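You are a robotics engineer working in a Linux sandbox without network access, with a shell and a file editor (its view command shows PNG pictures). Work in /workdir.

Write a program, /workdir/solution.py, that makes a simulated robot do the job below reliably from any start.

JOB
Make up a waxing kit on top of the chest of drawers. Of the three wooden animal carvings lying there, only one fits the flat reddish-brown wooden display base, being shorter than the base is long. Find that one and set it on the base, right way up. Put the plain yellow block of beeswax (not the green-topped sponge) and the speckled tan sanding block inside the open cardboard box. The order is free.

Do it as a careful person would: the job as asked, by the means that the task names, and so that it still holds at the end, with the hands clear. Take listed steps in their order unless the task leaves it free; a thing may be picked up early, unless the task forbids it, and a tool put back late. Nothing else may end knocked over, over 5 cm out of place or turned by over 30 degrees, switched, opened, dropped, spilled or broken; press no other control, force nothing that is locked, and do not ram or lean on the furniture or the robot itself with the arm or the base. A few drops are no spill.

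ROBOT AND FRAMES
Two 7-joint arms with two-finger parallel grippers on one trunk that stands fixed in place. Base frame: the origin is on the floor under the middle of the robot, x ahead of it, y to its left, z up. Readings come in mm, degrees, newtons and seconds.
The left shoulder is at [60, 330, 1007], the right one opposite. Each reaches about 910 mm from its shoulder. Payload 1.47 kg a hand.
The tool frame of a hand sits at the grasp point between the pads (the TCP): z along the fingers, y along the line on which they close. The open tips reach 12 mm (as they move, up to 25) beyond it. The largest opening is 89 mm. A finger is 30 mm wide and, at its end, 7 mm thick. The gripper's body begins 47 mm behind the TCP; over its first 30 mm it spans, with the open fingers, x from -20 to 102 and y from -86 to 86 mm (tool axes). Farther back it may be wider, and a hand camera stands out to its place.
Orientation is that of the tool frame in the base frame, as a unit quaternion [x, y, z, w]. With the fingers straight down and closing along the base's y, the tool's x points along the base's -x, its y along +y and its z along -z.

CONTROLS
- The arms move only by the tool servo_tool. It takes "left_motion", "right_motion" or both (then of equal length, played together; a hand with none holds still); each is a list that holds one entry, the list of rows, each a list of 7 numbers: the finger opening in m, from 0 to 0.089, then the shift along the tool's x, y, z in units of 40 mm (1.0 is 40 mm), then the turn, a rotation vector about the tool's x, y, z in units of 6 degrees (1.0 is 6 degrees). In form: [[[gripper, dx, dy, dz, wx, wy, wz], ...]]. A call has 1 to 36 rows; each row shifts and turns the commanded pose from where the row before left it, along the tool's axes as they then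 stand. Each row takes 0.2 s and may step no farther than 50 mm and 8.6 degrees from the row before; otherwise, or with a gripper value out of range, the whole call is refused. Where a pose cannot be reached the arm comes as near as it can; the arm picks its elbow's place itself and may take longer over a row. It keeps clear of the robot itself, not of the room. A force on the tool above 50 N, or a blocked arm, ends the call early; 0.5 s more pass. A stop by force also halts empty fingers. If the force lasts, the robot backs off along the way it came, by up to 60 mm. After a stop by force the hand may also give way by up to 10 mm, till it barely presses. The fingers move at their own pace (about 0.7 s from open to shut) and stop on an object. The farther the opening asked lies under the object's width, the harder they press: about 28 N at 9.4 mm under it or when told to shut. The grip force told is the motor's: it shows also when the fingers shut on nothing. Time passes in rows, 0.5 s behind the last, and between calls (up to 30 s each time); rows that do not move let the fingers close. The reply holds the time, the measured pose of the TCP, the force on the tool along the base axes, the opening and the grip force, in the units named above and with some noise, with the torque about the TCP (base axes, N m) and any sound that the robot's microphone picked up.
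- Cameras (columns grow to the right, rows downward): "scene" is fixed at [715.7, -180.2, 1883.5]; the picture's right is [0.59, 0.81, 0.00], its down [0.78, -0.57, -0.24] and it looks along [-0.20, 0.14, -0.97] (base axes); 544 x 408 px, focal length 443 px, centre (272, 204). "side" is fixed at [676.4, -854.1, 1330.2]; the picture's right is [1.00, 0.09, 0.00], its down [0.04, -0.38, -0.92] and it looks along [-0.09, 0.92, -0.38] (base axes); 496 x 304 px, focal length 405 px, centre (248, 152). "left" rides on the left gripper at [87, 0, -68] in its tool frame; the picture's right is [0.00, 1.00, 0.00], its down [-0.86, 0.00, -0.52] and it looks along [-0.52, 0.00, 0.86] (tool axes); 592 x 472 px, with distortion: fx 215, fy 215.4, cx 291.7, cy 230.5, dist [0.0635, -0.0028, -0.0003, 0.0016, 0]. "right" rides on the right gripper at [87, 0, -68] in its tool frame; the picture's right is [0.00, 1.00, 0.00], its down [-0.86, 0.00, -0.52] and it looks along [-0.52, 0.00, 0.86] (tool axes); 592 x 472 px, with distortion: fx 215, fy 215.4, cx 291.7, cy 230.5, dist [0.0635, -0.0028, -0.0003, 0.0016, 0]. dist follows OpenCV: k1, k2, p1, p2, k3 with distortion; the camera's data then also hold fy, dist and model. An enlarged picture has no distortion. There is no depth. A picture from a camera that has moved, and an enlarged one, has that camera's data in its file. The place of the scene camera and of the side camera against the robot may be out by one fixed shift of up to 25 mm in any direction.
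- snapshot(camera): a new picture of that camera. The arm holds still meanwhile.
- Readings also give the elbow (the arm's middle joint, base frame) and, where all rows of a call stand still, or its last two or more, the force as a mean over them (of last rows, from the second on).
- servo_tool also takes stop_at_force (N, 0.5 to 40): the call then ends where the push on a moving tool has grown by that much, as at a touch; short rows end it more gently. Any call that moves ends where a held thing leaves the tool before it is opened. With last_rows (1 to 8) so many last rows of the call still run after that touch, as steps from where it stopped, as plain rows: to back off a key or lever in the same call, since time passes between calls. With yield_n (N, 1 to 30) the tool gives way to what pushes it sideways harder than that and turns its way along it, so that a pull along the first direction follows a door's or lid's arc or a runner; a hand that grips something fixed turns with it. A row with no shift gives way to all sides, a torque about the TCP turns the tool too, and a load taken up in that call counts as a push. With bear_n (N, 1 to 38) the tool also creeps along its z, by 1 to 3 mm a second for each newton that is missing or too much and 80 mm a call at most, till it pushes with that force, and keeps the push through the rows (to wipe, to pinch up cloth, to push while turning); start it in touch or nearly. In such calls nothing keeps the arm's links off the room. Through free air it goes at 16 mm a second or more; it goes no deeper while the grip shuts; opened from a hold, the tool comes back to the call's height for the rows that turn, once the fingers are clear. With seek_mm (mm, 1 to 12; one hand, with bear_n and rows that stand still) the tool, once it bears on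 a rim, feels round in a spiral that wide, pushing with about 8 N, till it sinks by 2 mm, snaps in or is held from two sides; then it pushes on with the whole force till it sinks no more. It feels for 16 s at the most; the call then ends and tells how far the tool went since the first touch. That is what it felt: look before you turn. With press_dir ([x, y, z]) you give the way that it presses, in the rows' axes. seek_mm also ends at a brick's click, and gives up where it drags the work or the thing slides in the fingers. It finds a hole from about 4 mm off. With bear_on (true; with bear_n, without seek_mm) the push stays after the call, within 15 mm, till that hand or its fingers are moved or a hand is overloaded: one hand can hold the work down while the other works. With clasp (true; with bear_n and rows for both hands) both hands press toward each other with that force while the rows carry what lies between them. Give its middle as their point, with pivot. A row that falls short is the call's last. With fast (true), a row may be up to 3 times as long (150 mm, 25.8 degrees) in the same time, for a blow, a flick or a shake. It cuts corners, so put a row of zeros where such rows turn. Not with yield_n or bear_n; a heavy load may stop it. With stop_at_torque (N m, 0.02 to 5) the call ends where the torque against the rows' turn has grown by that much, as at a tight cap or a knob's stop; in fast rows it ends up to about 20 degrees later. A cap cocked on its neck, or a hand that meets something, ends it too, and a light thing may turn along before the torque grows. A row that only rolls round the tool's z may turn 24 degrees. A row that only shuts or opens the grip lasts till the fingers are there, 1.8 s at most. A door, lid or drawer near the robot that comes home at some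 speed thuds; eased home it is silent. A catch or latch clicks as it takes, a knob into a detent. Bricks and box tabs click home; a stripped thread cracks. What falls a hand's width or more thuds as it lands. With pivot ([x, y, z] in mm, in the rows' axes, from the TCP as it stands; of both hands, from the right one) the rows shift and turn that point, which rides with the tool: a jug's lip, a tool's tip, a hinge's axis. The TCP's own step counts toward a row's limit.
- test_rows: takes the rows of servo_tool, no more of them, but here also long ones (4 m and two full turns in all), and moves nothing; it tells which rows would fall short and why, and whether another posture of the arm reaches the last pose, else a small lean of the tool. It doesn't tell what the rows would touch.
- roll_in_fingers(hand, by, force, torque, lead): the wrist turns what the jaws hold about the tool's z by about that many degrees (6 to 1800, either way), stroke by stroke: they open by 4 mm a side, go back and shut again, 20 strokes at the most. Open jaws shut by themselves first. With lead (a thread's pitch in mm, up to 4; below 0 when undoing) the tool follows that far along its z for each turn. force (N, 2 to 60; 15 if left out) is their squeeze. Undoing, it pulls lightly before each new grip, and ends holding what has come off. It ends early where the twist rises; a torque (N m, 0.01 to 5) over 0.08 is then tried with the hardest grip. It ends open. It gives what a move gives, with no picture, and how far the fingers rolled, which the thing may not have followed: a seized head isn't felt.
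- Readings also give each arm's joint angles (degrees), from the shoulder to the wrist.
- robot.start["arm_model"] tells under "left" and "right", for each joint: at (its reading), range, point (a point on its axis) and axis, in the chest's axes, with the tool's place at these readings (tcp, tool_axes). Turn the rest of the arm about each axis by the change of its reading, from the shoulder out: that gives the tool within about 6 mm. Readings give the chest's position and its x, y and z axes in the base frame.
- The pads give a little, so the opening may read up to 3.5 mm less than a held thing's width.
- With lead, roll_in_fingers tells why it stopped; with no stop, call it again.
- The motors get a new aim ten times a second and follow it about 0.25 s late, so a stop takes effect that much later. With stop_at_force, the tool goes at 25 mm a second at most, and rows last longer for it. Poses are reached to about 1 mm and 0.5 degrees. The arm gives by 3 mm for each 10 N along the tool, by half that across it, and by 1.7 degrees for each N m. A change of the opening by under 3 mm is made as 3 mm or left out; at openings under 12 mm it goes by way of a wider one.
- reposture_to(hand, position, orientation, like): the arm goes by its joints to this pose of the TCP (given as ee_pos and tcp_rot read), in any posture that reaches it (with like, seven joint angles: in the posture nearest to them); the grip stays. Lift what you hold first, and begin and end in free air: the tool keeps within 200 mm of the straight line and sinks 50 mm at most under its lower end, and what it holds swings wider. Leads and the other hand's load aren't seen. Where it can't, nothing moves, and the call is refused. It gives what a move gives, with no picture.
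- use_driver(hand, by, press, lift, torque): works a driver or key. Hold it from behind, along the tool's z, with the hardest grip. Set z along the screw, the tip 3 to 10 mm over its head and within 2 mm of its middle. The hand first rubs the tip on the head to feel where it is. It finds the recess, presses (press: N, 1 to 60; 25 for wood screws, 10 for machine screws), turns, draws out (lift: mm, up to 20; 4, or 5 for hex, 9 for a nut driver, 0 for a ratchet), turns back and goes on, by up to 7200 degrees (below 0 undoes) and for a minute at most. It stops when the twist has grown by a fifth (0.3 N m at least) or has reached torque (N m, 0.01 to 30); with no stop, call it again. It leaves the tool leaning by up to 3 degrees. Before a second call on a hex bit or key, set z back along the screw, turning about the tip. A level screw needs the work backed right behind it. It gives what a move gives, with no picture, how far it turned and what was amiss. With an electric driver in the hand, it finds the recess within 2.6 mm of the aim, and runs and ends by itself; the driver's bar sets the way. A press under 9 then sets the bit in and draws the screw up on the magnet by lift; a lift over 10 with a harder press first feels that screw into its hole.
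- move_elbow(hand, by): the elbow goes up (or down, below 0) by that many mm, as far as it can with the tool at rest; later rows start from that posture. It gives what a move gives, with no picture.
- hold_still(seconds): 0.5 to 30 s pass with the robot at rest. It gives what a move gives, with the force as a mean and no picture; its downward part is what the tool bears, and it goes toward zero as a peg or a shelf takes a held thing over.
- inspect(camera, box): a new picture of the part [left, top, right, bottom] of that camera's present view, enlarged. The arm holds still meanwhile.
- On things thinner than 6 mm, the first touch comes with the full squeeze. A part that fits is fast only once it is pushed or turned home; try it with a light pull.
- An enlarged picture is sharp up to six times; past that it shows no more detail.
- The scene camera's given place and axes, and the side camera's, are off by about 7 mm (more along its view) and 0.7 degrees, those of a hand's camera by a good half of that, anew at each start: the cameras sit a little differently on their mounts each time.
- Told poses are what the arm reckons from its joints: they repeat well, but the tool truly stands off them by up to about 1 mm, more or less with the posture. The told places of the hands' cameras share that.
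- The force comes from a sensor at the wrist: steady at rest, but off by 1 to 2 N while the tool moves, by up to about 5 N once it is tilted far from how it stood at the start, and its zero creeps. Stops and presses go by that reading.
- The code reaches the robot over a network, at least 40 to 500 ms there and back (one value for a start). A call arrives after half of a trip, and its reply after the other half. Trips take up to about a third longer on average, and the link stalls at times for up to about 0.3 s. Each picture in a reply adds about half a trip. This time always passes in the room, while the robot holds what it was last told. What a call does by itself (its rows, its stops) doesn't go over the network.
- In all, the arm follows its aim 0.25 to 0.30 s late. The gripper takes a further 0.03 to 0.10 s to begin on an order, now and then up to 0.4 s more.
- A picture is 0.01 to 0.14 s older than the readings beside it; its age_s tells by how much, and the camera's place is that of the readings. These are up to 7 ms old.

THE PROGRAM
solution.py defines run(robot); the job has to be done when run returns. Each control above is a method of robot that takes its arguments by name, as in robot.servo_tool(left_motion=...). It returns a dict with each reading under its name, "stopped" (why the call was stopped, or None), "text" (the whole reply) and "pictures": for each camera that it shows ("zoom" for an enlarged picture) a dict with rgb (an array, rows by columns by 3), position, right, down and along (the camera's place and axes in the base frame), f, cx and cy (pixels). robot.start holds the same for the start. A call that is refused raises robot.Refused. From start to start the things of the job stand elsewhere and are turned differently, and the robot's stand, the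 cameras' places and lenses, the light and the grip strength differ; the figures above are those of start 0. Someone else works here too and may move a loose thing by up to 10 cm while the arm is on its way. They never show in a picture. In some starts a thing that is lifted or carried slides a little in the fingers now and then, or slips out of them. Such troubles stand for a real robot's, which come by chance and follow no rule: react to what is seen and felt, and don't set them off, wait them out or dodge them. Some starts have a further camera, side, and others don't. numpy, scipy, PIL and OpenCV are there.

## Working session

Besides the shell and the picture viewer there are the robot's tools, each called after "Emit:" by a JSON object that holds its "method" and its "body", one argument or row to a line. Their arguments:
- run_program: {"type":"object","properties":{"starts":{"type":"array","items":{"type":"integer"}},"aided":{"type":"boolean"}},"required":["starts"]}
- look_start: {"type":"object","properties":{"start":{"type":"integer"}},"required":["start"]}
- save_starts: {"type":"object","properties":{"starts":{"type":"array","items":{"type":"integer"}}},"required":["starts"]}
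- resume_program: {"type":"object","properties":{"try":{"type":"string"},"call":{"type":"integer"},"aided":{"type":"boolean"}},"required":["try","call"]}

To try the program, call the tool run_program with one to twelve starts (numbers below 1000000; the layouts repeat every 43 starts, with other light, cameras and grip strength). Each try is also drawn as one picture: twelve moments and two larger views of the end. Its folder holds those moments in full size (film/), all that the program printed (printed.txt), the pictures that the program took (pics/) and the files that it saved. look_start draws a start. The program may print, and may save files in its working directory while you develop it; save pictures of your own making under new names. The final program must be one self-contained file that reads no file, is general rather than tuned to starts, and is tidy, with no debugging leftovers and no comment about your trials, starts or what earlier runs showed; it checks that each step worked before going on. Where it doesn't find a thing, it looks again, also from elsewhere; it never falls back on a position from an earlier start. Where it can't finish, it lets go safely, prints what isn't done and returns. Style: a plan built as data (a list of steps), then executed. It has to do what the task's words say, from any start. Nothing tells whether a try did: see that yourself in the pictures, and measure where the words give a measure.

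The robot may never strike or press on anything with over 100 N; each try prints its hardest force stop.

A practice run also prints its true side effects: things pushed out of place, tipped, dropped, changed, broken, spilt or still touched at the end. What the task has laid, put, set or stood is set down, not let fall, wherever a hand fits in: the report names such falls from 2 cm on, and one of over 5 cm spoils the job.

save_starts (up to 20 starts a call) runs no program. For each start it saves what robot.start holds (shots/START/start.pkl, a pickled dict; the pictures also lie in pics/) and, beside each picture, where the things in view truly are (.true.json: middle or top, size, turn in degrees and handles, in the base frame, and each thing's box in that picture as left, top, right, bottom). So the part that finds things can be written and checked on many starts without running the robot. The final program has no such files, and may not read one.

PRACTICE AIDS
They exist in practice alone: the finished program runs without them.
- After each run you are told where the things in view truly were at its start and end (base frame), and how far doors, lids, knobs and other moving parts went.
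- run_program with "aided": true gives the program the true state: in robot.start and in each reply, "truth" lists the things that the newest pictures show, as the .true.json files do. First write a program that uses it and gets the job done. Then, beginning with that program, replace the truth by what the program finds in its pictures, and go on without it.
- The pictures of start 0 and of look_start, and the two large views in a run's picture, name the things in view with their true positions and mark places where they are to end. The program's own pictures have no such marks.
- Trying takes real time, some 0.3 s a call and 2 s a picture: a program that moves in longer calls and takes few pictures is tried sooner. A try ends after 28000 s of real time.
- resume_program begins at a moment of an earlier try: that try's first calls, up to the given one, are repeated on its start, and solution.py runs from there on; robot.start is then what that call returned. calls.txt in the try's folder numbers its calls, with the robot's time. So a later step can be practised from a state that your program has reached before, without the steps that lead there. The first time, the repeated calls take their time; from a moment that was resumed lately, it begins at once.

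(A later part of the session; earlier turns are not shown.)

```bash
cd /workdir/dev/src; cat a_geom.py; cat c_plan.py
```

```text
"""Make up a waxing kit on the chest of drawers.

The carving that fits goes on the display base; the beeswax and the sanding block go on the
floor of the box. Where the box stands too far off for a hand to reach down into it, it is
drawn nearer by a flap and slid back to its place afterwards.

Lengths are in mm and angles in degrees. A pose is a 4 x 4 matrix in the base frame.
"""
from dataclasses import dataclass, field, replace
from functools import lru_cache, partial
from itertools import combinations, permutations, product
from typing import Callable

import cv2
import numpy as np
from scipy import ndimage, sparse
from scipy.sparse.csgraph import dijkstra
from scipy.spatial.transform import Rotation

TOP = 860.0                                    # height of the chest's top
SIZES = {'box': (216, 126, 74), 'labels': (110, 70, 1), 'base': (120, 85, 20),
         'wax': (80, 50, 25), 'sand': (110, 62, 30)}
CARVING_HEIGHT = 24.0
OBSTACLE_HEIGHT = 48.0
BLOCKS = ('sand', 'wax')
WORDS = {'wax': 'beeswax', 'sand': 'sanding block', 'base': 'display base', 'box': 'box', 'carving': 'short carving'}
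CARD = 3.0                                     # thickness of the box's walls, floor and flaps
FLAPS = [(110, 77, 59, 63), (65, 82, 103.5, 61)] * 2   # hinge's distance and height, half width, length
FLAP_LEAN = 11.0                               # how far an open flap leans outward, give or take 3
SHOULDERS = {'left': np.array([60.0, 330.0, 1007.0]), 'right': np.array([60.0, -330.0, 1007.0])}
OPEN = 88.8                                    # widest opening of the fingers
FREE_HEIGHT = TOP + 225                        # a hand this high is clear of everything on the top
STANDOFF = 60.0                                # straight run along the fingers before a grasp
TRIES, ROUNDS = 6, 2                           # for each step, and for the plan as a whole
FINGERS_DOWN = np.diag([1.0, -1.0, -1.0, 1.0])


class Trouble(Exception):
    """A step did not go as planned."""


class Slip(Trouble):
    """The load has left the fingers."""


# ---------------------------------------------------------------- poses and solids

def pose(x=0.0, y=0.0, z=0.0, yaw=0.0, pitch=0.0, roll=0.0):
    """A pose from a place and angles; arrays of them give an array of poses."""
    values = np.stack(np.broadcast_arrays(x, y, z, yaw, pitch, roll), -1).astype(float)
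    flat = values.reshape(-1, 6)
    out = np.tile(np.eye(4), (len(flat), 1, 1))
    out[:, :3, :3] = Rotation.from_euler('ZYX', flat[:, 3:], degrees=True).as_matrix()
    out[:, :3, 3] = flat[:, :3]
    return out.reshape(values.shape[:-1] + (4, 4))


def hand_pose(x, y, z, yaw, tilt, roll=0.0):
    """Fingers down with the camera's side toward yaw; tilt leans the fingertips that way."""
    return pose(x, y, z, yaw, -tilt, roll) @ FINGERS_DOWN


def apply(frame, points):
    return np.asarray(points, float) @ np.swapaxes(frame[..., :3, :3], -1, -2) + frame[..., None, :3, 3]


def wrap(angle, period=360.0):
    return (angle + period / 2) % period - period / 2


def bearing(vector):
    return np.degrees(np.arctan2(vector[..., 1], vector[..., 0]))


def yaw_of(frame):
    return bearing(frame[..., :3, 0])


def apart(a, b):
    """Distance and angle between two poses."""
    turn = Rotation.from_matrix(a[:3, :3].T @ b[:3, :3]).magnitude()
    return np.linalg.norm(a[:3, 3] - b[:3, 3]), np.degrees(turn)


def between(a, b, step, turn):
    """Evenly spaced poses after a up to b, at most step and turn apart."""
    distance, angle = apart(a, b)
    count = max(1, int(np.ceil(max(distance / step, angle / turn))))
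    share = np.arange(1, count + 1)[:, None] / count
    axis = Rotation.from_matrix(a[:3, :3].T @ b[:3, :3]).as_rotvec()
    out = np.tile(np.eye(4), (count, 1, 1))
    out[:, :3, :3] = a[:3, :3] @ Rotation.from_rotvec(axis * share).as_matrix()
    out[:, :3, 3] = a[:3, 3] + (b[:3, 3] - a[:3, 3]) * share
    return out


def backed_off(tool, by=STANDOFF):
    return tool @ pose(z=-by)


def poised(tool):
    """The pose from which a load is lowered: back along the fingers, and only a little higher."""
    return backed_off(tool, 32 / -tool[2, 2])


def corners(half):
    return np.array(list(product((-1, 1), repeat=len(half)))) * np.asarray(half, float)


def grid(*axes):
    """All combinations of the values on the axes, as one flat array for each axis."""
    return [axis.ravel() for axis in np.meshgrid(*axes, indexing='ij')]


def spaced(reach, step):
    return np.arange(-(reach // step), reach // step + 1) * step


def dotted(line, step):
    """Points along a broken line."""
    line = np.asarray(line, float)
    return np.concatenate([np.linspace(a, b, int(np.linalg.norm(b - a) / step) + 2)
                           for a, b in zip(line, line[1:])])


@lru_cache(None)
def edge_lines(half):
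    points, ahead = [], []
    for a, b in combinations(corners(half), 2):
        length = np.linalg.norm(b - a)
        if np.count_nonzero(b - a) == 1 and length > 12:
            on_edge = a + (b - a) / length * np.linspace(4, length - 4, int(length / 6))[:, None]
            points.append(on_edge)
            ahead.append(on_edge + (b - a) / length)
    return np.array([np.concatenate(points), np.concatenate(ahead)])


def clearance(points, solids):
    """Least distance from the points to the solids, each a pose and three half sizes."""
    points = points.reshape(-1, 3)
    least = np.inf
    for frame, half in solids:
        out = np.abs((points - frame[:3, 3]) @ frame[:3, :3]) - half
        least = min(least, (np.linalg.norm(np.maximum(out, 0), axis=1) + np.minimum(out.max(1), 0)).min())
    return least


def gap(a, size_a, b, size_b):
    """Gap between two rectangles on the top (below 0: overlap); a and b may be arrays of poses."""
    offset = b[..., :2, 3] - a[..., :2, 3]
    sides = [frame[..., :2, k] * size[k] / 2 for frame, size in ((a, size_a), (b, size_b)) for k in (0, 1)]
    widest = -np.inf
    for axis in (frame[..., :2, k] for frame in (a, b) for k in (0, 1)):
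        span = sum(np.abs((side * axis).sum(-1)) for side in sides)
        widest = np.maximum(widest, np.abs((offset * axis).sum(-1)) - span)
    return widest


@dataclass
class Thing:
    """Something on the top. Its pose is at the middle of its foot, x along its length."""
    name: str
    at: np.ndarray
    size: tuple
    leans: np.ndarray = field(default_factory=lambda: np.full(4, FLAP_LEAN))   # of a box's flaps
    waist: float = 0.0                         # width of a carving's body
    grip_at: float = 0.0                       # where along a carving its body is widest
    shape: np.ndarray = None                   # a carving's outline, in its own frame
    doubt: float = np.inf                      # how far off its pose may be

    @property
    def xy(self):
        return self.at[:2, 3]

    def holds(self, other, inset=0.0):
        """Whether the middle of another thing lies over this one, at least inset from its edges."""
        return gap(self.at, self.size, other.at, (0, 0)) < -inset

    def flap(self, k):
        """Pose of a flap's hinge in the box's frame: x outward, z up along the flap."""
        return pose(yaw=90 * k) @ pose(FLAPS[k][0], 0, FLAPS[k][1], pitch=self.leans[k])

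    def solids(self):
        half = np.array(self.size) / 2
        if self.name != 'box':
            return [(self.at @ pose(z=half[2]), half)]
        parts = []
        for k, (_, _, width, length) in enumerate(FLAPS):
            wall = pose(yaw=90 * k) @ pose(half[k % 2] - CARD / 2, 0, half[2])
            parts += [(wall, (CARD / 2, half[1 - k % 2], half[2])),
                      (self.flap(k) @ pose(z=length / 2), (CARD / 2, width, length / 2))]
        return [(self.at @ part, np.array(half)) for part, half in parts]

    def outline(self):
        """Points along the edges of its foot, in its own frame."""
        ring = corners(np.array(self.size[:2]) / 2)[[0, 1, 3, 2, 0]]
        return dotted(np.c_[ring, np.zeros(5)], 8)

    def foot(self, at):
        """The corners of its foot at these poses."""
        return apply(at, np.c_[corners(np.array(self.size[:2]) / 2), np.zeros(4)])

    def parts(self):
        """The corners of its convex parts."""
        whole = apply(self.at @ pose(z=self.size[2] / 2), corners(np.array(self.size) / 2))
        return [whole] + [apply(frame, corners(half)) for frame, half in self.solids()[1:]]

    def rims(self, outward):
        """Matching points round its foot and round its upper edge, set outward by so much."""
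        foot, upper = [], []
        for k in range(4):
            along = np.linspace(-0.85, 0.85, 9 if k % 2 else 6) * self.size[1 - k % 2] / 2
            edge = np.c_[np.full_like(along, outward), along, 0 * along]
            side = pose(yaw=90 * k) @ pose(x=self.size[k % 2] / 2)
            foot.append(apply(side, edge))
            upper.append(apply(self.flap(k) @ pose(z=FLAPS[k][3]) if self.name == 'box'
                               else side @ pose(z=self.size[2]), edge))
        return np.array([np.concatenate(foot), np.concatenate(upper)])

    def edge_points(self):
        """Points on all its edges and, for each, a point a little farther along that edge."""
        lines = [apply(frame, edge_lines(tuple(half))) for frame, half in self.solids()]
        return np.concatenate(lines, axis=1)


# ---------------------------------------------------------------- the hand's shape and reach

def fingertip(opening):
    """How far the fingertips reach beyond the TCP."""
    return np.sqrt(55 ** 2 - (opening / 2 - 9) ** 2) - 29.9


@lru_cache(None)
def hand_points(opening):
    """Points on the edges of fingers, knuckles, body, wrist, camera and plug, in the tool frame."""
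    pad, tip = opening / 2, fingertip(opening)
    bend = np.arcsin((pad - 9) / 55) + np.radians(27)
    knuckle = (6.5, 35 + 56.4 * np.sin(bend), 56.4 * np.cos(bend) - 90.9)
    fourfold = [[(15, pad, tip), (15, pad + 7, tip), (15, pad + 7, tip - 9), (13, pad + 17, tip - 46)],
                [(7, pad + 15, tip - 12), (7, pad + 31, tip - 57), knuckle, (6.5, 45, -95)],
                [(25, 0, -48), (25, 40, -48), (38, 35, -155), (35, 35, -280)],
                [(20, 52, -60), (20, 52, -170)]]
    twofold = [[(76, 12, -82), (95, 12, -68), (110, 12, -88), (91, 12, -101), (37, 12, -125)],
               [(-32, 17, -86), (-56, 17, -86), (-56, 17, -123)]]
    points = [dotted(line, 7) * (x, y, 1) for line in fourfold for x in (1, -1) for y in (1, -1)]
    points += [dotted(line, 7) * (1, y, 1) for line in twofold for y in (1, 0, -1)]
    return np.concatenate(points)


def slack(hand, tool):
    """How much farther the arm could stretch at these poses; below 0 they are out of reach."""
    axis = tool[..., :3, 2]
    to_shoulder = SHOULDERS[hand] - (tool[..., :3, 3] - 247 * axis)
    along = (to_shoulder * axis).sum(-1)
    across = np.linalg.norm(to_shoulder - along[..., None] * axis, axis=-1)
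    wrist_room = (150 - np.abs(wrist_turn(hand, tool))) * 3
    return np.minimum(649 - np.hypot(along, across - 76), wrist_room)


def outward(hand, xy):
    return bearing(xy - SHOULDERS[hand][:2])


def wrist_turn(hand, tool):
    return wrap(yaw_of(tool) - outward(hand, tool[..., :2, 3]))


def nearer_hand(xy):
    return min(SHOULDERS, key=lambda hand: np.linalg.norm(xy - SHOULDERS[hand][:2]))


def within_reach(hand, tool, spare=15.0):
    """The pose, leaned outward and then drawn in as far as the arm needs to reach it."""
    tool, way = tool.copy(), pose(yaw=outward(hand, tool[:2, 3]))
    lean = (way @ pose(pitch=-2) @ way.T)[:3, :3]
    for _ in range(60):
        if slack(hand, tool) > spare:
            break
        if tool[:3, 2] @ way[:3, 0] < 0.7:
            tool[:3, :3] = lean @ tool[:3, :3]
        else:
            tool[:3, 3] -= 5 * way[:3, 0]
    return tool


def posture(model, chest, tool):
    """Joint angles for a pose, with the elbow up and the arm as little twisted as can be."""
    rest, limits = np.array(model['at']), np.array(model['range'])
    origins, axes = np.array(model['point']) + chest, np.array(model['axis'], float)
    axes /= np.linalg.norm(axes, axis=1, keepdims=True)
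    tool_at_rest = np.eye(4)
    tool_at_rest[:3, :3], tool_at_rest[:3, 3] = np.array(model['tool_axes']).T, model['tcp'] + chest
    heading = bearing(backed_off(tool, 200)[:3, 3] - origins[0])
    sense = np.sign(axes[0, 2])
    plain = np.array([sense * heading, 30, 0, 80, 0, 60, -sense * wrap(yaw_of(tool) - heading)])
    joints = plain.copy()
    for _ in range(60):
        chain, links = np.eye(4), []
        for origin, axis, angle in zip(origins, axes, np.radians(joints - rest)):
            links.append((apply(chain, [origin])[0], chain[:3, :3] @ axis))
            turn = np.eye(4)
            turn[:3, :3] = Rotation.from_rotvec(axis * angle).as_matrix()
            turn[:3, 3] = origin - turn[:3, :3] @ origin
            chain = chain @ turn
        now = chain @ tool_at_rest
        error = np.r_[tool[:3, 3] - now[:3, 3], 200 * Rotation.from_matrix(tool[:3, :3] @ now[:3, :3].T).as_rotvec()]
        jacobian = np.array([np.r_[np.cross(axis, now[:3, 3] - origin), 200 * axis] for origin, axis in links]).T
        inverse = jacobian.T @ np.linalg.inv(jacobian @ jacobian.T + 50 * np.eye(6))
        untwist = np.radians(plain - joints) * (0, 0, 0.3, 0, 0.1, 0, 0)
        change = np.degrees(inverse @ (error - jacobian @ untwist) + untwist)
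        joints = np.clip(joints + change / max(1, np.abs(change).max() / 15), limits[:, 0] + 3, limits[:, 1] - 3)
    return joints


# ---------------------------------------------------------------- planning

@dataclass
class Grasp:
    """A hand's pose in the frame of the thing it takes, and the thing's width between the pads."""
    hand: str
    tool: np.ndarray
    width: float
    opening: float


@dataclass
class Packing:
    """How a block goes into the box. The knuckles are wider than the box, so it goes in askew."""
    tilt: float
    grip_at: float
    way: list                                  # along, across, height above the floor, turn


PACKING = {'sand': Packing(15, 20, [(-25, 0, 95, 25), (-25, 0, 55, 25), (-40, 0, 48, 40), (-40, 0, 0, 40)]),
           'wax': Packing(20, 14, [(46, 0, 95, 47), (46, 0, 55, 47), (57, 4, 45, 47), (57, 4, 0, 47)])}
SIDES = list(product((0, 180), (1, -1)))       # the box may be filled from either end, askew either way
HAND_ROOM = (pose(x=25), (170, 190))           # what the hand takes up round a block, clear of the box
BOX_ROOM = (250, 165)                          # the box with its flaps


def take_across(hand, thing, turn, tilt, grip_at, depth, roll=0.0, spare=18.0):
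    """The grasp whose fingertips end depth under the top of a thing, closing across it."""
    width = thing.waist or thing.size[1 - turn // 90 % 2]
    tips = pose(yaw=turn) @ hand_pose(grip_at, 0, thing.size[2] - depth, 0, tilt, roll)
    return Grasp(hand, backed_off(tips, fingertip(width)), width, min(OPEN, width + spare))
< truncated lines 346-355 >
..., turn + skew, tilt, ahead, depth, spare=16)
    return replace(grasp, tool=pose(x=carving.grip_at - 1.5 - 0.3 * abs(skew)) @ grasp.tool)


def packing_grasp(hand, block, turn=0):
    how = PACKING[block.name]
    return take_across(hand, block, turn, how.tilt, min(how.grip_at, block.size[0] / 5), 13)


def way_in(way, end, sense):
    """The poses of a block on its way into the box, in the box's frame."""
    along, across, height, turn = np.array(way, float).T
    return pose(yaw=end) @ pose(along, sense * across, height + CARD, sense * turn)


class Planner(World):
    """The moves that are possible among the things."""

    def without(self, *names):
        return Planner(self.top, {name: thing for name, thing in self.things.items() if name not in names})

    def solids(self):
        return [solid for thing in self.others('labels') for solid in thing.solids()]

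    def has_room(self, grasp, at, margin=4.0):
        """Whether the open hand can come down, and then straight on, to this grasp at that pose."""
        tools = backed_off(at @ grasp.tool, np.array([0, 0.5, 1]) * STANDOFF)
        if slack(grasp.hand, tools).min() < 2 * margin or apply(tools[0], hand_points(grasp.width))[:, 2].min() < TOP + 1.5:
            return False
        tools = np.concatenate([tools, pose(z=np.array([30, 60])) @ tools[-1]])
        return clearance(apply(tools, hand_points(grasp.opening)), self.solids()) > margin

    def route(self, hand, start, goal, points):
        """The lowest way from start to goal that keeps these points of hand and load clear."""
        solids, lowest = self.solids(), max(start[2, 3], goal[2, 3])
        for height in np.arange(lowest, max(lowest + 1, FREE_HEIGHT + 90), 15):
            ends = [pose(z=height - end[2, 3]) @ end for end in (start, goal)]
            if abs(wrist_turn(hand, start) - wrist_turn(hand, goal)) > 120:
                middle = (start[:2, 3] + goal[:2, 3]) / 2
                ends.insert(1, hand_pose(*middle, height, outward(hand, middle), 20))
            ends = [within_reach(hand, end) for end in ends]
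            tools = np.concatenate([ends[0][None]] + [between(a, b, 12, 6) for a, b in zip(ends, ends[1:])])
            swept = apply(tools, points)
            if min(clearance(swept, solids), swept[..., 2].min() - TOP - 10) > 14:
                break
        return ends + [goal]

    # -- the carving

    def mounting(self, tries):
        """A grasp on the carving and a pose for it on the base, lengthwise if the arm can.

        The more tries there have been, the more the hand is leaned.
        """
        carving, base = self['carving'], self['base']
        round_base = self.without('carving', 'base')
        round_carving = round_base if base.holds(carving) else self.without('carving')
        hands = sorted(SHOULDERS, key=lambda hand: hand != nearer_hand(base.xy))
        tilts = np.roll((25, 35, 45, 52), -(tries // 2))
        for skews in ((0,), (10, -10), (18, -18), (26, -26)):
            grasps = [carving_grasp(hand, carving, turn, tilt, skew)
                      for hand, tilt, turn, skew in product(hands, tilts, (0, 180), skews)]
            grasps = [grasp for grasp in grasps if round_carving.has_room(grasp, carving.at)]
            for askew, grasp, end, sense in product((0, 12, 25, 90, 40, 75, 55), grasps, (0, 180), (1, -1)):
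                place = base.at @ pose(z=base.size[2], yaw=end + sense * askew)
                if (max(abs(wrist_turn(grasp.hand, at @ grasp.tool)) for at in (place, carving.at)) < 110
                        and round_base.has_room(grasp, place, margin=6)):
                    return grasp, place
        raise Trouble('there is no room for the hand to move the carving')

    # -- the blocks

    def fillings(self):
        """The ways to fill the box: for each loose block, its poses on the way in."""
        loose = self.loose_blocks()
        plain = [{name: way_in(PACKING[name].way, *side) for name in loose} for side in SIDES]
        inside = [self[name] for name in BLOCKS if self.in_box(name)]
        if not inside or not loose:
            return plain
        name, lies = loose[0], np.linalg.inv(self['box'].at) @ inside[0].at
        for room in (4, 0):
            for aside in (0, 3, 6, 9):
                way = np.subtract(PACKING[name].way, np.outer((0, 0, 1, 1), (0, aside * (name == 'wax'), 0, 0)))
                ways = [way_in(way, *side) for side in SIDES]
                beside = [{name: way} for way in ways if gap(way[-1], self[name].size, lies, inside[0].size) > room]
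                if beside:
                    return beside
        along, height = np.clip(lies[0, 3], -35, 35), inside[0].size[2]
        return [{name: way_in([(0.7 * x, 0, 95, 30), (0.7 * x, 0, 60, 30), (x, 0, 52, 40), (x, 0, height, 40)], end, sense)}
                for end, sense in SIDES for x in [along * np.cos(np.radians(end))]]

    def packing_slack(self, hand, box_at, filling):
        """How much reach is to spare all along the ways in, with the box at these poses."""
        tools = [tool for name, way in filling.items() for tool in way @ packing_grasp(hand, self[name]).tool]
        return np.min([slack(hand, box_at @ tool) for tool in tools], axis=0)

    def grasp_to_pack(self, hand, name, margin):
        """The packing grasp on a block as it lies, or None."""
        block, around = self[name], self.without(name)
        grasps = sorted((packing_grasp(hand, block, turn) for turn in (0, 180)),
                        key=lambda grasp: abs(wrist_turn(hand, block.at @ grasp.tool)))
        return next((grasp for grasp in grasps if around.has_room(grasp, block.at, margin)), None)

    def packing(self, name, margin=3.0):
        """The grasp and the way in with which a block can be packed as things stand, or None."""
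        for hand in sorted(SHOULDERS, key=lambda hand: hand != nearer_hand(self['box'].xy)):
            filling = max(self.fillings(), key=lambda filling: self.packing_slack(hand, self['box'].at, filling))
            grasp = self.grasp_to_pack(hand, name, margin)
            if grasp and self.packing_slack(hand, self['box'].at, filling) > 2 * margin:
                return grasp, filling[name]
        return None

    def shifting(self, name, hand, box_way):
        """A grasp on a block and a free place from where that hand can pack it, off the box's way."""
        block, box = self[name], self['box']
        reach, side, turn = grid(np.arange(380, 760, 12), spaced(60, 1.5), spaced(90, 15))
        heading = np.radians(outward(hand, box_way[-1][:2, 3]) + side)
        x, y = SHOULDERS[hand][:2, None] + reach * np.array([np.cos(heading), np.sin(heading)])
        spots = pose(x, y, TOP, np.degrees(heading) + turn)
        spots = spots[self.overhang(block, spots).max(-1) < -8]
        free = slack(hand, spots @ packing_grasp(hand, block).tool) > 30
        for at in box_way[::2]:
            free &= gap(spots, block.size, at, box.size) > 30
        for at in (box.at, box_way[-1]):
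            free &= gap(spots @ HAND_ROOM[0], HAND_ROOM[1], at, BOX_ROOM) > 5
        for other in self.others(name, 'box'):
            free &= gap(spots, np.add(block.size, (0, 50 * (other.name != 'labels'), 0)), other.at, other.size) > 12
            if other.name in BLOCKS:
                free &= gap(spots, block.size, other.at, np.add(other.size, (0, 50, 0))) > 12
        spots = spots[free]
        cost = np.linalg.norm(spots[:, :2, 3] - block.xy, axis=1) + 2 * np.abs(wrist_turn(hand, spots))
        spots = spots[np.argsort(cost + 3 * np.maximum(0, 30 + self.overhang(block, spots).max(-1)))]
        around = self.without(name)
        for grasp, level in self.grasps_to_shift(name) if len(spots) else ():
            for spot in spots[slack(grasp.hand, spots @ level.tool) > 15][:12]:
                if around.has_room(level, spot):
                    return grasp, level, spot
        return None

    def grasps_to_shift(self, name):
        """Grasps on a block, plainest first, each with the level grasp that it leads to."""
        block, around = self[name], self.without(name)
        hands = sorted(SHOULDERS, key=lambda hand: hand != nearer_hand(block.xy))
        for roll, spare, turn, tilt, back, hand in product((0, 7, -7, 14, -14), (18, 9), (0, 180, 90, 270),
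                                                           (15, 0, 30, 42), (0, 15), hands):
            depth = min(20, block.size[2] - 4 - 15 * np.sin(np.radians(tilt)) - 38 * abs(np.sin(np.radians(roll))))
            grasp = take_across(hand, block, turn, tilt, -back, depth, roll, spare)
            if grasp.width < OPEN - 6 and around.has_room(grasp, block.at):
                level = take_across(hand, block, turn, tilt, -back, depth, 0, 10)
                for end in (0, 180):
                    yield grasp, replace(level, tool=pose(yaw=end) @ level.tool)

    # -- the box

    @staticmethod
    def pinches():
        """Grasps on the box's flaps. A flap takes on the fingers' lean, so that is always the same."""
        box = Thing('box', pose(), SIZES['box'])
        return [(k, Grasp(hand, box.flap(k) @ hand_pose(0, -sense * back, 53, 90 * sense, tilt), CARD, 32.0))
                for k, sense, tilt, hand in product(range(4), (1, -1), (25, 44), SHOULDERS)
                for back in ((0, 55) if k % 2 else (12,))]

    @staticmethod
    def pinch_slack(k, pinch, box_at):
        """The reach to spare for a pinch; flaps that face away, toward the wall, are left alone."""
        tools = box_at @ pinch.tool
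        facing = wrap(yaw_of(box_at) + 90 * k - outward(pinch.hand, tools[..., :2, 3]))
        room = np.minimum(slack(pinch.hand, tools), slack(pinch.hand, backed_off(tools)))
        return np.where((np.abs(facing) > 50) & (np.abs(wrist_turn(pinch.hand, tools)) < 115), room, -np.inf)

    def pinch_for(self, way):
        """The pinch that takes the box farthest along a way, and that part of the way."""
        choices = []
        for k, pinch in self.pinches():
            room = np.minimum.accumulate(self.pinch_slack(k, pinch, way))
            length = int((room > 8).sum())
            if length > 1:
                choices.append((length + min(room[length - 1], 60) / 100, pinch))
        if not choices:
            raise Trouble('no flap of the box can be reached')
        length, pinch = max(choices, key=lambda choice: choice[0])
        return pinch, way[:int(length)]

    def box_ways(self, start_at):
        """The shortest ways on which the box can slide from a pose, on a grid of poses.

        Returns the poses, the cost of getting to each and a function that gives the way there.
        """
        box, step, axes = self['box'], 12.0, (spaced(30, 1), spaced(30, 1), spaced(6, 1))
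        x, y, turn = grid(*axes)
        poses = pose(start_at[0, 3] + step * x, start_at[1, 3] + step * y, TOP, yaw_of(start_at) + 9 * turn)
        start = len(poses) // 2
        usable = (self.overhang(box, poses) <= np.maximum(self.overhang(box, start_at) + 2, -12)).all(-1)
        tight = np.zeros(len(poses))
        for other in self.others('box', *filter(self.in_box, BLOCKS)):
            room = gap(poses, box.size, other.at, other.size)
            usable &= room >= min(room[start] - 1, 12)
            tight = np.maximum(tight, 1 - room / 35)
        usable[usable] = np.max([self.pinch_slack(k, pinch, poses[usable]) for k, pinch in self.pinches()], 0) > 14
        usable[start] = True
        index = np.where(usable, np.arange(len(poses)), -1).reshape([len(axis) for axis in axes])
        index, links = np.pad(index, 1, constant_values=-1), []
        for move in product((-1, 0, 1), repeat=3):
            there = np.roll(index, move, (0, 1, 2))
            both = (index >= 0) & (there >= 0)
            length = step * np.linalg.norm(np.multiply(move, (1, 1, 1.5)))
            links.append((index[both], there[both], length * (1 + 2 * tight[there[both]])))
        source, target, length = (np.concatenate(part) for part in zip(*links))
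        graph = sparse.csr_matrix((length, (source, target)), shape=(len(poses),) * 2)
        cost, previous = dijkstra(graph, indices=start, return_predecessors=True)

        def way_to(node):
            nodes = [node]
            while nodes[-1] != start:
                nodes.append(previous[nodes[-1]])
            return poses[nodes[::-1]]

        return poses, cost + 60 * tight, way_to

    def loading(self):
        """Where to draw the box so that the blocks can be packed, and what to shift beforehand.

        Returns the box's way there and a shifting (name, grasp, level grasp, spot) or None.
        """
        loose, plans = self.loose_blocks(), []
        for shifted in (names for count in range(len(loose) + 1) for names in combinations(loose, count)):
            poses, cost, way_to = self.without(*shifted).box_ways(self['box'].at)
            for hand in SHOULDERS:
                grasps = {name: self.without('box', *shifted).grasp_to_pack(hand, name, margin=6)
                          for name in loose if name not in shifted}
                if None in grasps.values():
                    continue
                nodes = np.flatnonzero(np.isfinite(cost))
                nodes = nodes[np.max([self.packing_slack(hand, poses[nodes], filling) for filling in self.fillings()], 0) > 20]
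                for name, grasp in grasps.items():
                    turned = self[name].at @ pose(yaw=yaw_of(grasp.tool)) @ HAND_ROOM[0]
                    nodes = nodes[gap(poses[nodes], BOX_ROOM, turned, HAND_ROOM[1]) > 0]
                nodes = nodes[np.argsort(cost[nodes])]
                plans += [(cost[node] + 200 * len(shifted), hand, shifted, way_to(node))
                          for node in nodes[[k for k in (0, 10, 40, 150, 500) if k < len(nodes)]]]
        for _, hand, shifted, way in sorted(plans, key=lambda plan: plan[0]):
            for order in permutations(shifted):
                trial, moves = self.without(), []
                for name in order:
                    move = trial.shifting(name, hand, way)
                    if not move:
                        break
                    moves.append((name, *move))
                    trial.note(replace(self[name], at=move[2]))
                else:
                    trial.note(replace(self['box'], at=way[-1]))
                    if all(trial.packing(name, margin=6) for name in loose):
                        return way, moves[0] if moves else None
        raise Trouble('the box cannot be brought within reach')

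    def way_home(self, home):
        """The way on which the box slides back."""
        box = self['box']
        poses, cost, way_to = self.box_ways(home)
        miss = np.linalg.norm(poses[:, :2, 3] - box.xy, axis=1) + 2 * np.abs(wrap(yaw_of(poses) - yaw_of(box.at)))
        way = way_to(int(np.argmin(np.where(np.isfinite(cost), miss, np.inf))))[::-1]
        return np.concatenate([box.at[None], way[1:] if len(way) > 1 else way])
```

```bash
cd /workdir/dev/src; cat d_exec.py; cat z_log.py
```

```text
# ---------------------------------------------------------------- moving an arm

@dataclass
class Load:
    """What a hand holds, how, and the pose of the hand at which it was taken."""
    name: str
    grasp: Grasp
    taken_at: np.ndarray
    lost: bool = False


class Arm:
    """One arm with its gripper and camera."""

    def __init__(self, robot, hand):
        self.robot, self.hand = robot, hand
        self.order = OPEN                      # the opening asked of the fingers
        self.load = None
        self.parked = False
        self.note(robot.start)
        self.mount = camera_mount(robot.start['pictures'][hand], self.width)

    def note(self, reply):
        """Keep the readings of a reply. Returns why its call was stopped, if it was."""
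        self.at = np.eye(4)
        self.at[:3, :3] = Rotation.from_quat(reply[f'{self.hand}_tcp_rot']).as_matrix()
        self.at[:3, 3] = reply[f'{self.hand}_ee_pos']
        self.width = reply[f'{self.hand}_grip_width']
        return reply['stopped']

    def play(self, rows, **options):
        motion = [[[self.order / 1000, *map(float, row)] for row in rows]]
        try:
            return self.note(self.robot.servo_tool(**{f'{self.hand}_motion': motion}, **options))
        except self.robot.Refused as refusal:
            raise Trouble(f'a move was refused: {refusal}') from refusal

    def check_load(self, stopped=None):
        if self.load and (self.width < self.load.grasp.width / 2 or 'left the tool' in (stopped or '')):
            self.load.lost = True
            raise Slip(f'the {WORDS[self.load.name]} slipped out of the fingers')

    def move(self, tools, step=30.0, turn=6.0, touch=None, within=8.0):
        """Go through the poses. With touch (N), stop where something is met and return True."""
        if slack(self.hand, np.array(tools)).min() < -8:
            raise Trouble(f'a pose is out of reach for the {self.hand} arm')
        self.parked = False
        path = [self.at]
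        for tool in tools:
            path += list(between(path[-1], tool, step, turn))
        steps = np.linalg.inv(path[:-1]) @ path[1:]
        rows = np.c_[steps[:, :3, 3] / 40, Rotation.from_matrix(steps[:, :3, :3]).as_rotvec(degrees=True) / 6]
        for first in range(0, len(rows), 36):
            stopped = self.play(rows[first:first + 36], **({'stop_at_force': touch} if touch else {}))
            DEBUG('move', self.hand, np.round(self.at[:3, 3]), np.round(apart(self.at, path[min(first + 36, len(rows))]), 1), round(self.width, 1), stopped)
            self.check_load(stopped)
            if stopped and touch:
                return True
            if stopped:
                raise Trouble(f'the {self.hand} arm was stopped: {stopped}')
        distance, angle = apart(self.at, path[-1])
        if distance > within or angle > 5:
            raise Trouble(f'the {self.hand} arm fell short by {distance:.0f} mm and {angle:.0f} degrees')
        return False

    def grip(self, opening):
        self.order = float(min(opening, OPEN))
        self.play(np.zeros((1, 6)))
        DEBUG('grip', opening, self.width)
        return self.width

    def swing_to(self, tool):
        """Go by the joints to a pose in free air, ending with the fingers open and the elbow up."""
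        if self.load:
            raise Trouble(f'the {self.hand} hand still holds the {WORDS[self.load.name]}')
        if self.at[2, 3] < FREE_HEIGHT - 10:
            self.move([within_reach(self.hand, pose(z=FREE_HEIGHT - self.at[2, 3]) @ self.at)])
        if self.width < OPEN - 3:
            self.grip(OPEN)
        start = self.robot.start
        joints = posture(start['arm_model'][self.hand], np.array(start['chest position']), tool)
        self.parked = False
        try:
            stopped = self.note(self.robot.reposture_to(
                hand=self.hand, position=tool[:3, 3].tolist(), like=joints.tolist(),
                orientation=Rotation.from_matrix(tool[:3, :3]).as_quat().tolist()))
        except self.robot.Refused:
            DEBUG('refused')
            stopped = self.move([tool])
        DEBUG('swing', self.hand, np.round(self.at[:3, 3]), np.round(apart(self.at, tool), 1), stopped)
        if stopped:
            raise Trouble(f'the {self.hand} arm was stopped: {stopped}')

    def back_off(self):
        self.move([within_reach(self.hand, backed_off(self.at), spare=0)], step=12, within=25)

    def park(self):
        if not self.parked:
            self.swing_to(hand_pose(330, 300 * np.sign(SHOULDERS[self.hand][1]), 1230, 0, 10))
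            self.parked = True

    def view(self, load_parts=()):
        """A picture from the hand at rest, with the hand and its load masked out."""
        self.check_load(self.note(self.robot.hold_still(seconds=0.5)))
        picture = self.robot.snapshot(camera=self.hand)['pictures'][self.hand]
        return View(picture, self.at @ self.mount, [*hand_parts(self.at, self.width), *load_parts])


# ---------------------------------------------------------------- the job

class Job:
    """The steps of the job. Each can be begun again after a mishap."""

    def __init__(self, robot):
        self.robot = robot
        self.arms = {hand: Arm(robot, hand) for hand in SHOULDERS}
        self.world = Planner()
        self.mounting_tries = 0
        self.home = None                       # where the box stood before it was drawn near

    def use(self, hand):
        for other in self.arms.values():
            if other.hand != hand:
                other.park()
        return self.arms[hand]

    # -- looking

    def hover(self, xy, heading=None, height=FREE_HEIGHT, tilt=31.0, hand=None):
        """Bring a hand's camera above a place."""
        arm = self.use(hand or nearer_hand(xy))
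        heading = outward(arm.hand, xy) if heading is None else heading
        arm.swing_to(within_reach(arm.hand, pose(*xy, yaw=heading) @ hand_pose(-45, 0, height, 0, tilt)))
        return arm

    def observe(self, arm, *names):
        """Take a picture from where the hand is. Returns whether it shows the first thing named."""
        held = arm.load and replace(self.world[arm.load.name], at=arm.at @ np.linalg.inv(arm.load.grasp.tool))
        view = arm.view(held.parts() if held else ())
        seen = self.world.take_in([view], names, held and held.name)
        DEBUG('observe', names, seen)
        return names[0] in seen

    def overlook(self, xy, heading):
        """A wide view from high above a place, which also tells more of the top's outline."""
        view = self.hover(xy, heading, TOP + 340, 28).view()
        self.world.extend_top(view)
        return view

    def survey(self):
        """Look over the whole top, from more and more places while anything is missing."""
        world, views = self.world, []
        if world.top is None:
            rough = View(self.robot.snapshot(camera='scene')['pictures']['scene']).top_points()
            middle = rectangle('top', rough, 0).xy if len(rough) else np.array([700.0, 0.0])
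            views.append(self.overlook(0.82 * middle, bearing(middle)))
        for places, depth in (((1, -1), -1), ((1.5, 0, -1.5), -0.4), ((1.7, 0.6, -0.6, -1.7), -1.4)):
            for along in places:
                views.append(self.overlook(*world.vantage(along, depth)))
            world.map_all(views)
            DEBUG('survey', len(views), world.missing())
            if 'box' in world.things and set(world.missing()) & set(BLOCKS):
                self.observe(self.hover(world['box'].xy), 'box', *world.missing())
            if not world.missing():
                return

    def find(self, name, *also, hand=None):
        """Look at a thing from straight above; if it is not there, from aside and then all over."""
        world = self.world
        for aside in (0, 0, 90, -90, 0, 0):
            if name not in world.things:
                self.survey()
            aim = 'box' if world.in_box(name) else name
            xy = world[aim].xy
            arm = self.hover(xy + aside * pose(yaw=bearing(xy))[:2, 1], height=FREE_HEIGHT + abs(aside) / 2, hand=hand)
            if self.observe(arm, name, aim, *also):
                if np.linalg.norm(world['box' if world.in_box(name) else name].xy - xy) < 50:
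                    return
            elif aside < 0:
                del world.things[name]
        raise Trouble(f'the {WORDS[name]} was not found')

    # -- handling

    def travel(self, arm, goal):
        points, world = hand_points(arm.order), self.world
        if arm.load:
            foot = apply(np.linalg.inv(arm.load.grasp.tool), world[arm.load.name].outline())
            points, world = np.r_[hand_points(arm.load.grasp.width), foot], world.without(arm.load.name)
        arm.move(world.route(arm.hand, arm.at, goal, points))

    def approach(self, arm, name, tool):
        """Bring the hand to a pose in a thing's frame, and make sure that nothing has been moved."""
        before = dict(self.world.things)
        self.travel(arm, within_reach(arm.hand, before[name].at @ tool))
        if not self.observe(arm, name):
            raise Trouble(f'the {WORDS[name]} is not to be seen where it was')
        for other in {name, *self.world.loose_blocks()} & set(before):
            if moved(before[other], self.world[other]):
                raise Trouble(f'the {WORDS[other]} is not where it was')

    def take(self, name, grasp):
        arm = self.use(grasp.hand)
        if arm.parked:
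            self.hover(self.world[name].xy, hand=arm.hand)
        arm.order = grasp.opening
        self.approach(arm, name, backed_off(grasp.tool))
        tool = self.world[name].at @ grasp.tool
        if arm.move([backed_off(tool), tool], step=5, touch=6) and apart(arm.at, tool)[0] > 3:
            raise Trouble(f'the fingers met something on the way to the {WORDS[name]}')
        width = arm.grip(0)
        if not grasp.width - min(8, grasp.width / 2) < width < grasp.width + 5:
            arm.grip(grasp.opening)
            raise Trouble(f'the fingers closed to {width:.0f} mm on the {WORDS[name]}')
        arm.load = Load(name, grasp, tool)
        return arm

    def lower(self, arm, tool):
        """Lower the load till it rests. Returns how far above the pose meant the hand has stopped."""
        way = tool[:3, 3] - arm.at[:3, 3]
        way /= np.linalg.norm(way)
        if not arm.move([pose(*(-10 * way)) @ tool], step=5, touch=6):
            arm.move([pose(*(3 * way)) @ tool], step=1.5, touch=5)
        if arm.at[2, 3] - tool[2, 3] > 4:
            arm.move([pose(*(2 * way)) @ tool], step=1.5, touch=7)
        DEBUG('lowered', np.round(arm.at[:3, 3] - tool[:3, 3], 1))
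        return arm.at[2, 3] - tool[2, 3]

    def let_go(self, arm, spare):
        """Open the fingers, and take the load to be under them."""
        load, arm.load = arm.load, None
        lies = arm.at @ np.linalg.inv(load.grasp.tool)
        self.world.note(replace(self.world[load.name], at=pose(*lies[:2, 3], TOP, yaw_of(lies)), doubt=np.inf))
        self.world.fallen = self.world.fallen | {load.name} if load.lost else self.world.fallen - {load.name}
        arm.grip(max(load.grasp.width, arm.width) + spare)

    def set_down(self, arm, tool, early=15.0):
        self.travel(arm, poised(tool))
        if self.lower(arm, tool) > early:
            raise Trouble(f'something is in the way under the {WORDS[arm.load.name]}')
        self.let_go(arm, 12)
        arm.back_off()

    def slide_box(self, way):
        """Slide the box along a way, as far as one pinch on a flap can take it."""
        pinch, way = self.world.pinch_for(way)
        arm = self.take('box', pinch)
        if self.home is None:
            self.home = self.world['box'].at
        track = np.c_[way[:, :2, 3], np.unwrap(yaw_of(way), period=360)]
        track[1:-1] = (track[:-2] + track[1:-1] + track[2:]) / 3
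        if arm.move(pose(track[1:, 0], track[1:, 1], TOP, track[1:, 2]) @ pinch.tool, step=6, turn=2.5, touch=14):
            raise Trouble('the box is held up on its way')
        self.let_go(arm, 24)
        arm.back_off()
        self.find('box', hand=arm.hand)

    def shift(self, name, grasp, level, spot):
        """Lay a block down elsewhere on the top."""
        arm = self.take(name, grasp)
        arm.back_off()
        arm.load = Load(name, level, spot @ level.tool)
        self.set_down(arm, spot @ level.tool)
        self.find(name, hand=arm.hand)

    def free_hand(self, arm, last_resort):
        """Put back what a hand holds, or let go of what is held up anyway, and draw the hand back."""
        if arm.load and (arm.load.lost or arm.load.name == 'box'):
            self.let_go(arm, 16)
        elif arm.load and last_resort:
            arm.move([pose(z=arm.load.taken_at[2, 3] - arm.at[2, 3]) @ arm.at], step=5, touch=6)
            self.let_go(arm, 12)
        if arm.at[2, 3] < FREE_HEIGHT - 40:
            arm.back_off()
        if arm.load:
            self.set_down(arm, arm.load.taken_at, early=np.inf)

    def recover(self):
        for last_resort in (False, False, True):
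            try:
                for arm in self.arms.values():
                    self.free_hand(arm, last_resort)
                return
            except Trouble as trouble:
                DEBUG('further', trouble)
                print(f'Trying to free the hands: {trouble}.')

    # -- steps

    def mount_carving(self):
        world = self.world
        self.find('base')
        self.find('carving')
        if world.mounted():
            return
        grasp, place = world.mounting(self.mounting_tries)
        self.mounting_tries += 1
        on_base = np.linalg.inv(world['base'].at) @ place @ grasp.tool
        arm = self.take('carving', grasp)
        arm.back_off()
        self.approach(arm, 'base', poised(on_base))
        self.set_down(arm, world['base'].at @ on_base)
        self.find('carving', 'base', hand=arm.hand)

    def make_ready(self, name):
        """Shift blocks and draw the box near, till a hand can put this block into it."""
        world = self.world
        for thing in ('box', *(block for block in world.loose_blocks() if block != name), name):
            self.find(thing)
        for _ in range(8):
            if world.in_box(name) or world.packing(name):
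                return
            way, shifting = world.loading()
            DEBUG('loading', np.round(way[-1][:2, 3]), round(yaw_of(way[-1])), len(way), shifting and (shifting[0], np.round(shifting[3][:2, 3])))
            if shifting:
                self.shift(*shifting)
            else:
                self.slide_box(way)
        raise Trouble('the box cannot be brought within reach')

    def pack(self, name):
        world = self.world
        self.make_ready(name)
        if world.in_box(name):
            return
        grasp, way = world.packing(name)
        arm = self.take(name, grasp)
        arm.back_off()
        arm.load.grasp = packing_grasp(arm.hand, world[name])
        way = way @ arm.load.grasp.tool
        self.approach(arm, 'box', pose(z=70) @ way[0])
        above, entering, turned, down = world['box'].at @ way
        arm.move([within_reach(arm.hand, pose(z=45) @ above)], step=12, turn=4)
        try:
            if arm.move([above, entering, turned], step=5, turn=3, touch=7) or self.lower(arm, down) > 32:
                raise Trouble(f'the {WORDS[name]} met something on its way into the box')
            self.let_go(arm, 7)
        except Slip:
            self.let_go(arm, 7)
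            raise
        finally:
            way_out = [tool for tool in (turned, entering, above) if tool[2, 3] > arm.at[2, 3] - 2]
            arm.move(way_out or [arm.at], step=10, turn=4)
        self.find(name, hand=arm.hand)

    def return_box(self):
        self.find('box')
        if not self.box_is_home():
            self.slide_box(self.world.way_home(self.home))

    def box_is_home(self):
        return self.home is None or self.world.sure_of('box') and max(np.divide(apart(self.home, self.world['box'].at), (14, 7))) < 1

    def review(self):
        """Look at the base and into the box once more."""
        self.find('base', *self.world.things.keys() & {'carving'})
        self.find('box', *BLOCKS)

    def withdraw(self):
        for arm in self.arms.values():
            arm.park()


# ---------------------------------------------------------------- the plan

@dataclass
class Step:
    """One step of the plan. Where it has a check, it is done when, and only when, that holds."""
    words: str
    act: Callable
    check: Callable = None


def make_plan(job):
    world = job.world
    mount = Step('set the carving that fits on the display base', job.mount_carving, world.mounted)
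    packs = [Step(f'put the {WORDS[name]} in the box', partial(job.pack, name), partial(world.packed, name))
             for name in BLOCKS]
    return [Step('look over the top', job.survey),
            mount,
            *packs,
            mount,                             # in case the box stood in the way at first
            Step('slide the box back to its place', job.return_box, job.box_is_home),
            Step('look the work over', job.review),
            Step('bring the hands clear', job.withdraw)]


def carry_out(job, step):
    """Try a step till it is done, recovering from each mishap."""
    for _ in range(TRIES):
        if step.check and step.check():
            return
        DEBUG('==', step.words)
        try:
            step.act()
            if not step.check:
                return
        except Trouble as trouble:
            DEBUG('trouble', trouble)
            print(f'Trying to {step.words}: {trouble}.')
            job.recover()


def run(robot):
    job = Job(robot)
    plan = make_plan(job)
    for _ in range(ROUNDS):
        for step in plan:
            carry_out(job, step)
        undone = dict.fromkeys(step.words for step in plan if step.check and not step.check())
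        if not undone:
            break
    for name in job.world.fallen:
        print(f'The {WORDS[name]} slipped from the hand and lies where it fell.')
    print('Not done: ' + '; '.join(undone) + '.' if undone else 'The waxing kit is made up.')

import pickle, time, traceback
LOG = open('debug.txt', 'w'); DATA = []; CLOCK = [0]
def DEBUG(*a): print('%5.0f' % CLOCK[0], *a, file=LOG, flush=True)
_view, _take_in, _run, _note = Arm.view, World.take_in, run, Arm.note
def note(self, reply):
    CLOCK[0] = reply['time_s']; return _note(self, reply)
Arm.note = note
def view(self, load_parts=()):
    self.check_load(self.note(self.robot.hold_still(seconds=0.5)))
    r = self.robot.snapshot(camera=self.hand); p = r['pictures'][self.hand]
    DATA.append(dict(hand=self.hand, at=self.at.copy(), width=self.width, load=self.load and (self.load.name, self.load.grasp.tool), name=None, pic=p, truth=r.get('truth')))
    return View(p, self.at @ self.mount, [*hand_parts(self.at, self.width), *load_parts])
Arm.view = view
NAMES = {'wooden turtle carving': 'carving', 'sanded display base': 'base', 'beeswax block': 'wax', 'sanding block': 'sand', 'small mailer box': 'box'}
def take_in(self, views, sought=(), held=None):
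    DATA[-1].update(before={k: dict(v.__dict__) for k, v in self.things.items()}, top=dict(self.top.__dict__), sought=tuple(sought), name=sought and sought[0])
    t0 = time.process_time(); seen = _take_in(self, views, sought, held); errs = []
    for t in DATA[-1]['truth'] or ():
        n = NAMES.get(t['name'])
        if n in seen and (n in sought or len(views) > 1):
            d = np.linalg.norm(self[n].xy - t.get('centre', t.get('top'))[:2]); a = wrap(yaw_of(self[n].at) - t['yaw'] - 90 * (n == 'base'), 180)
            errs.append('%s %.1f %.1f%s' % (n, d, a, ' BIG' if d > 7 or abs(a) > 5 else ''))
    DEBUG('  view', len(DATA) - 1, errs, '%.1fs' % (time.process_time() - t0), {n: (*self[n].xy.round().astype(int).tolist(), round(yaw_of(self[n].at))) for n in sought if n in self.things})
    return seen
World.take_in = take_in
def run(robot):
    try: _run(robot)
    except Exception: print(traceback.format_exc()[-700:])
    pickle.dump(dict(start=dict(robot.start), data=DATA), open('data.pkl', 'wb'))
```

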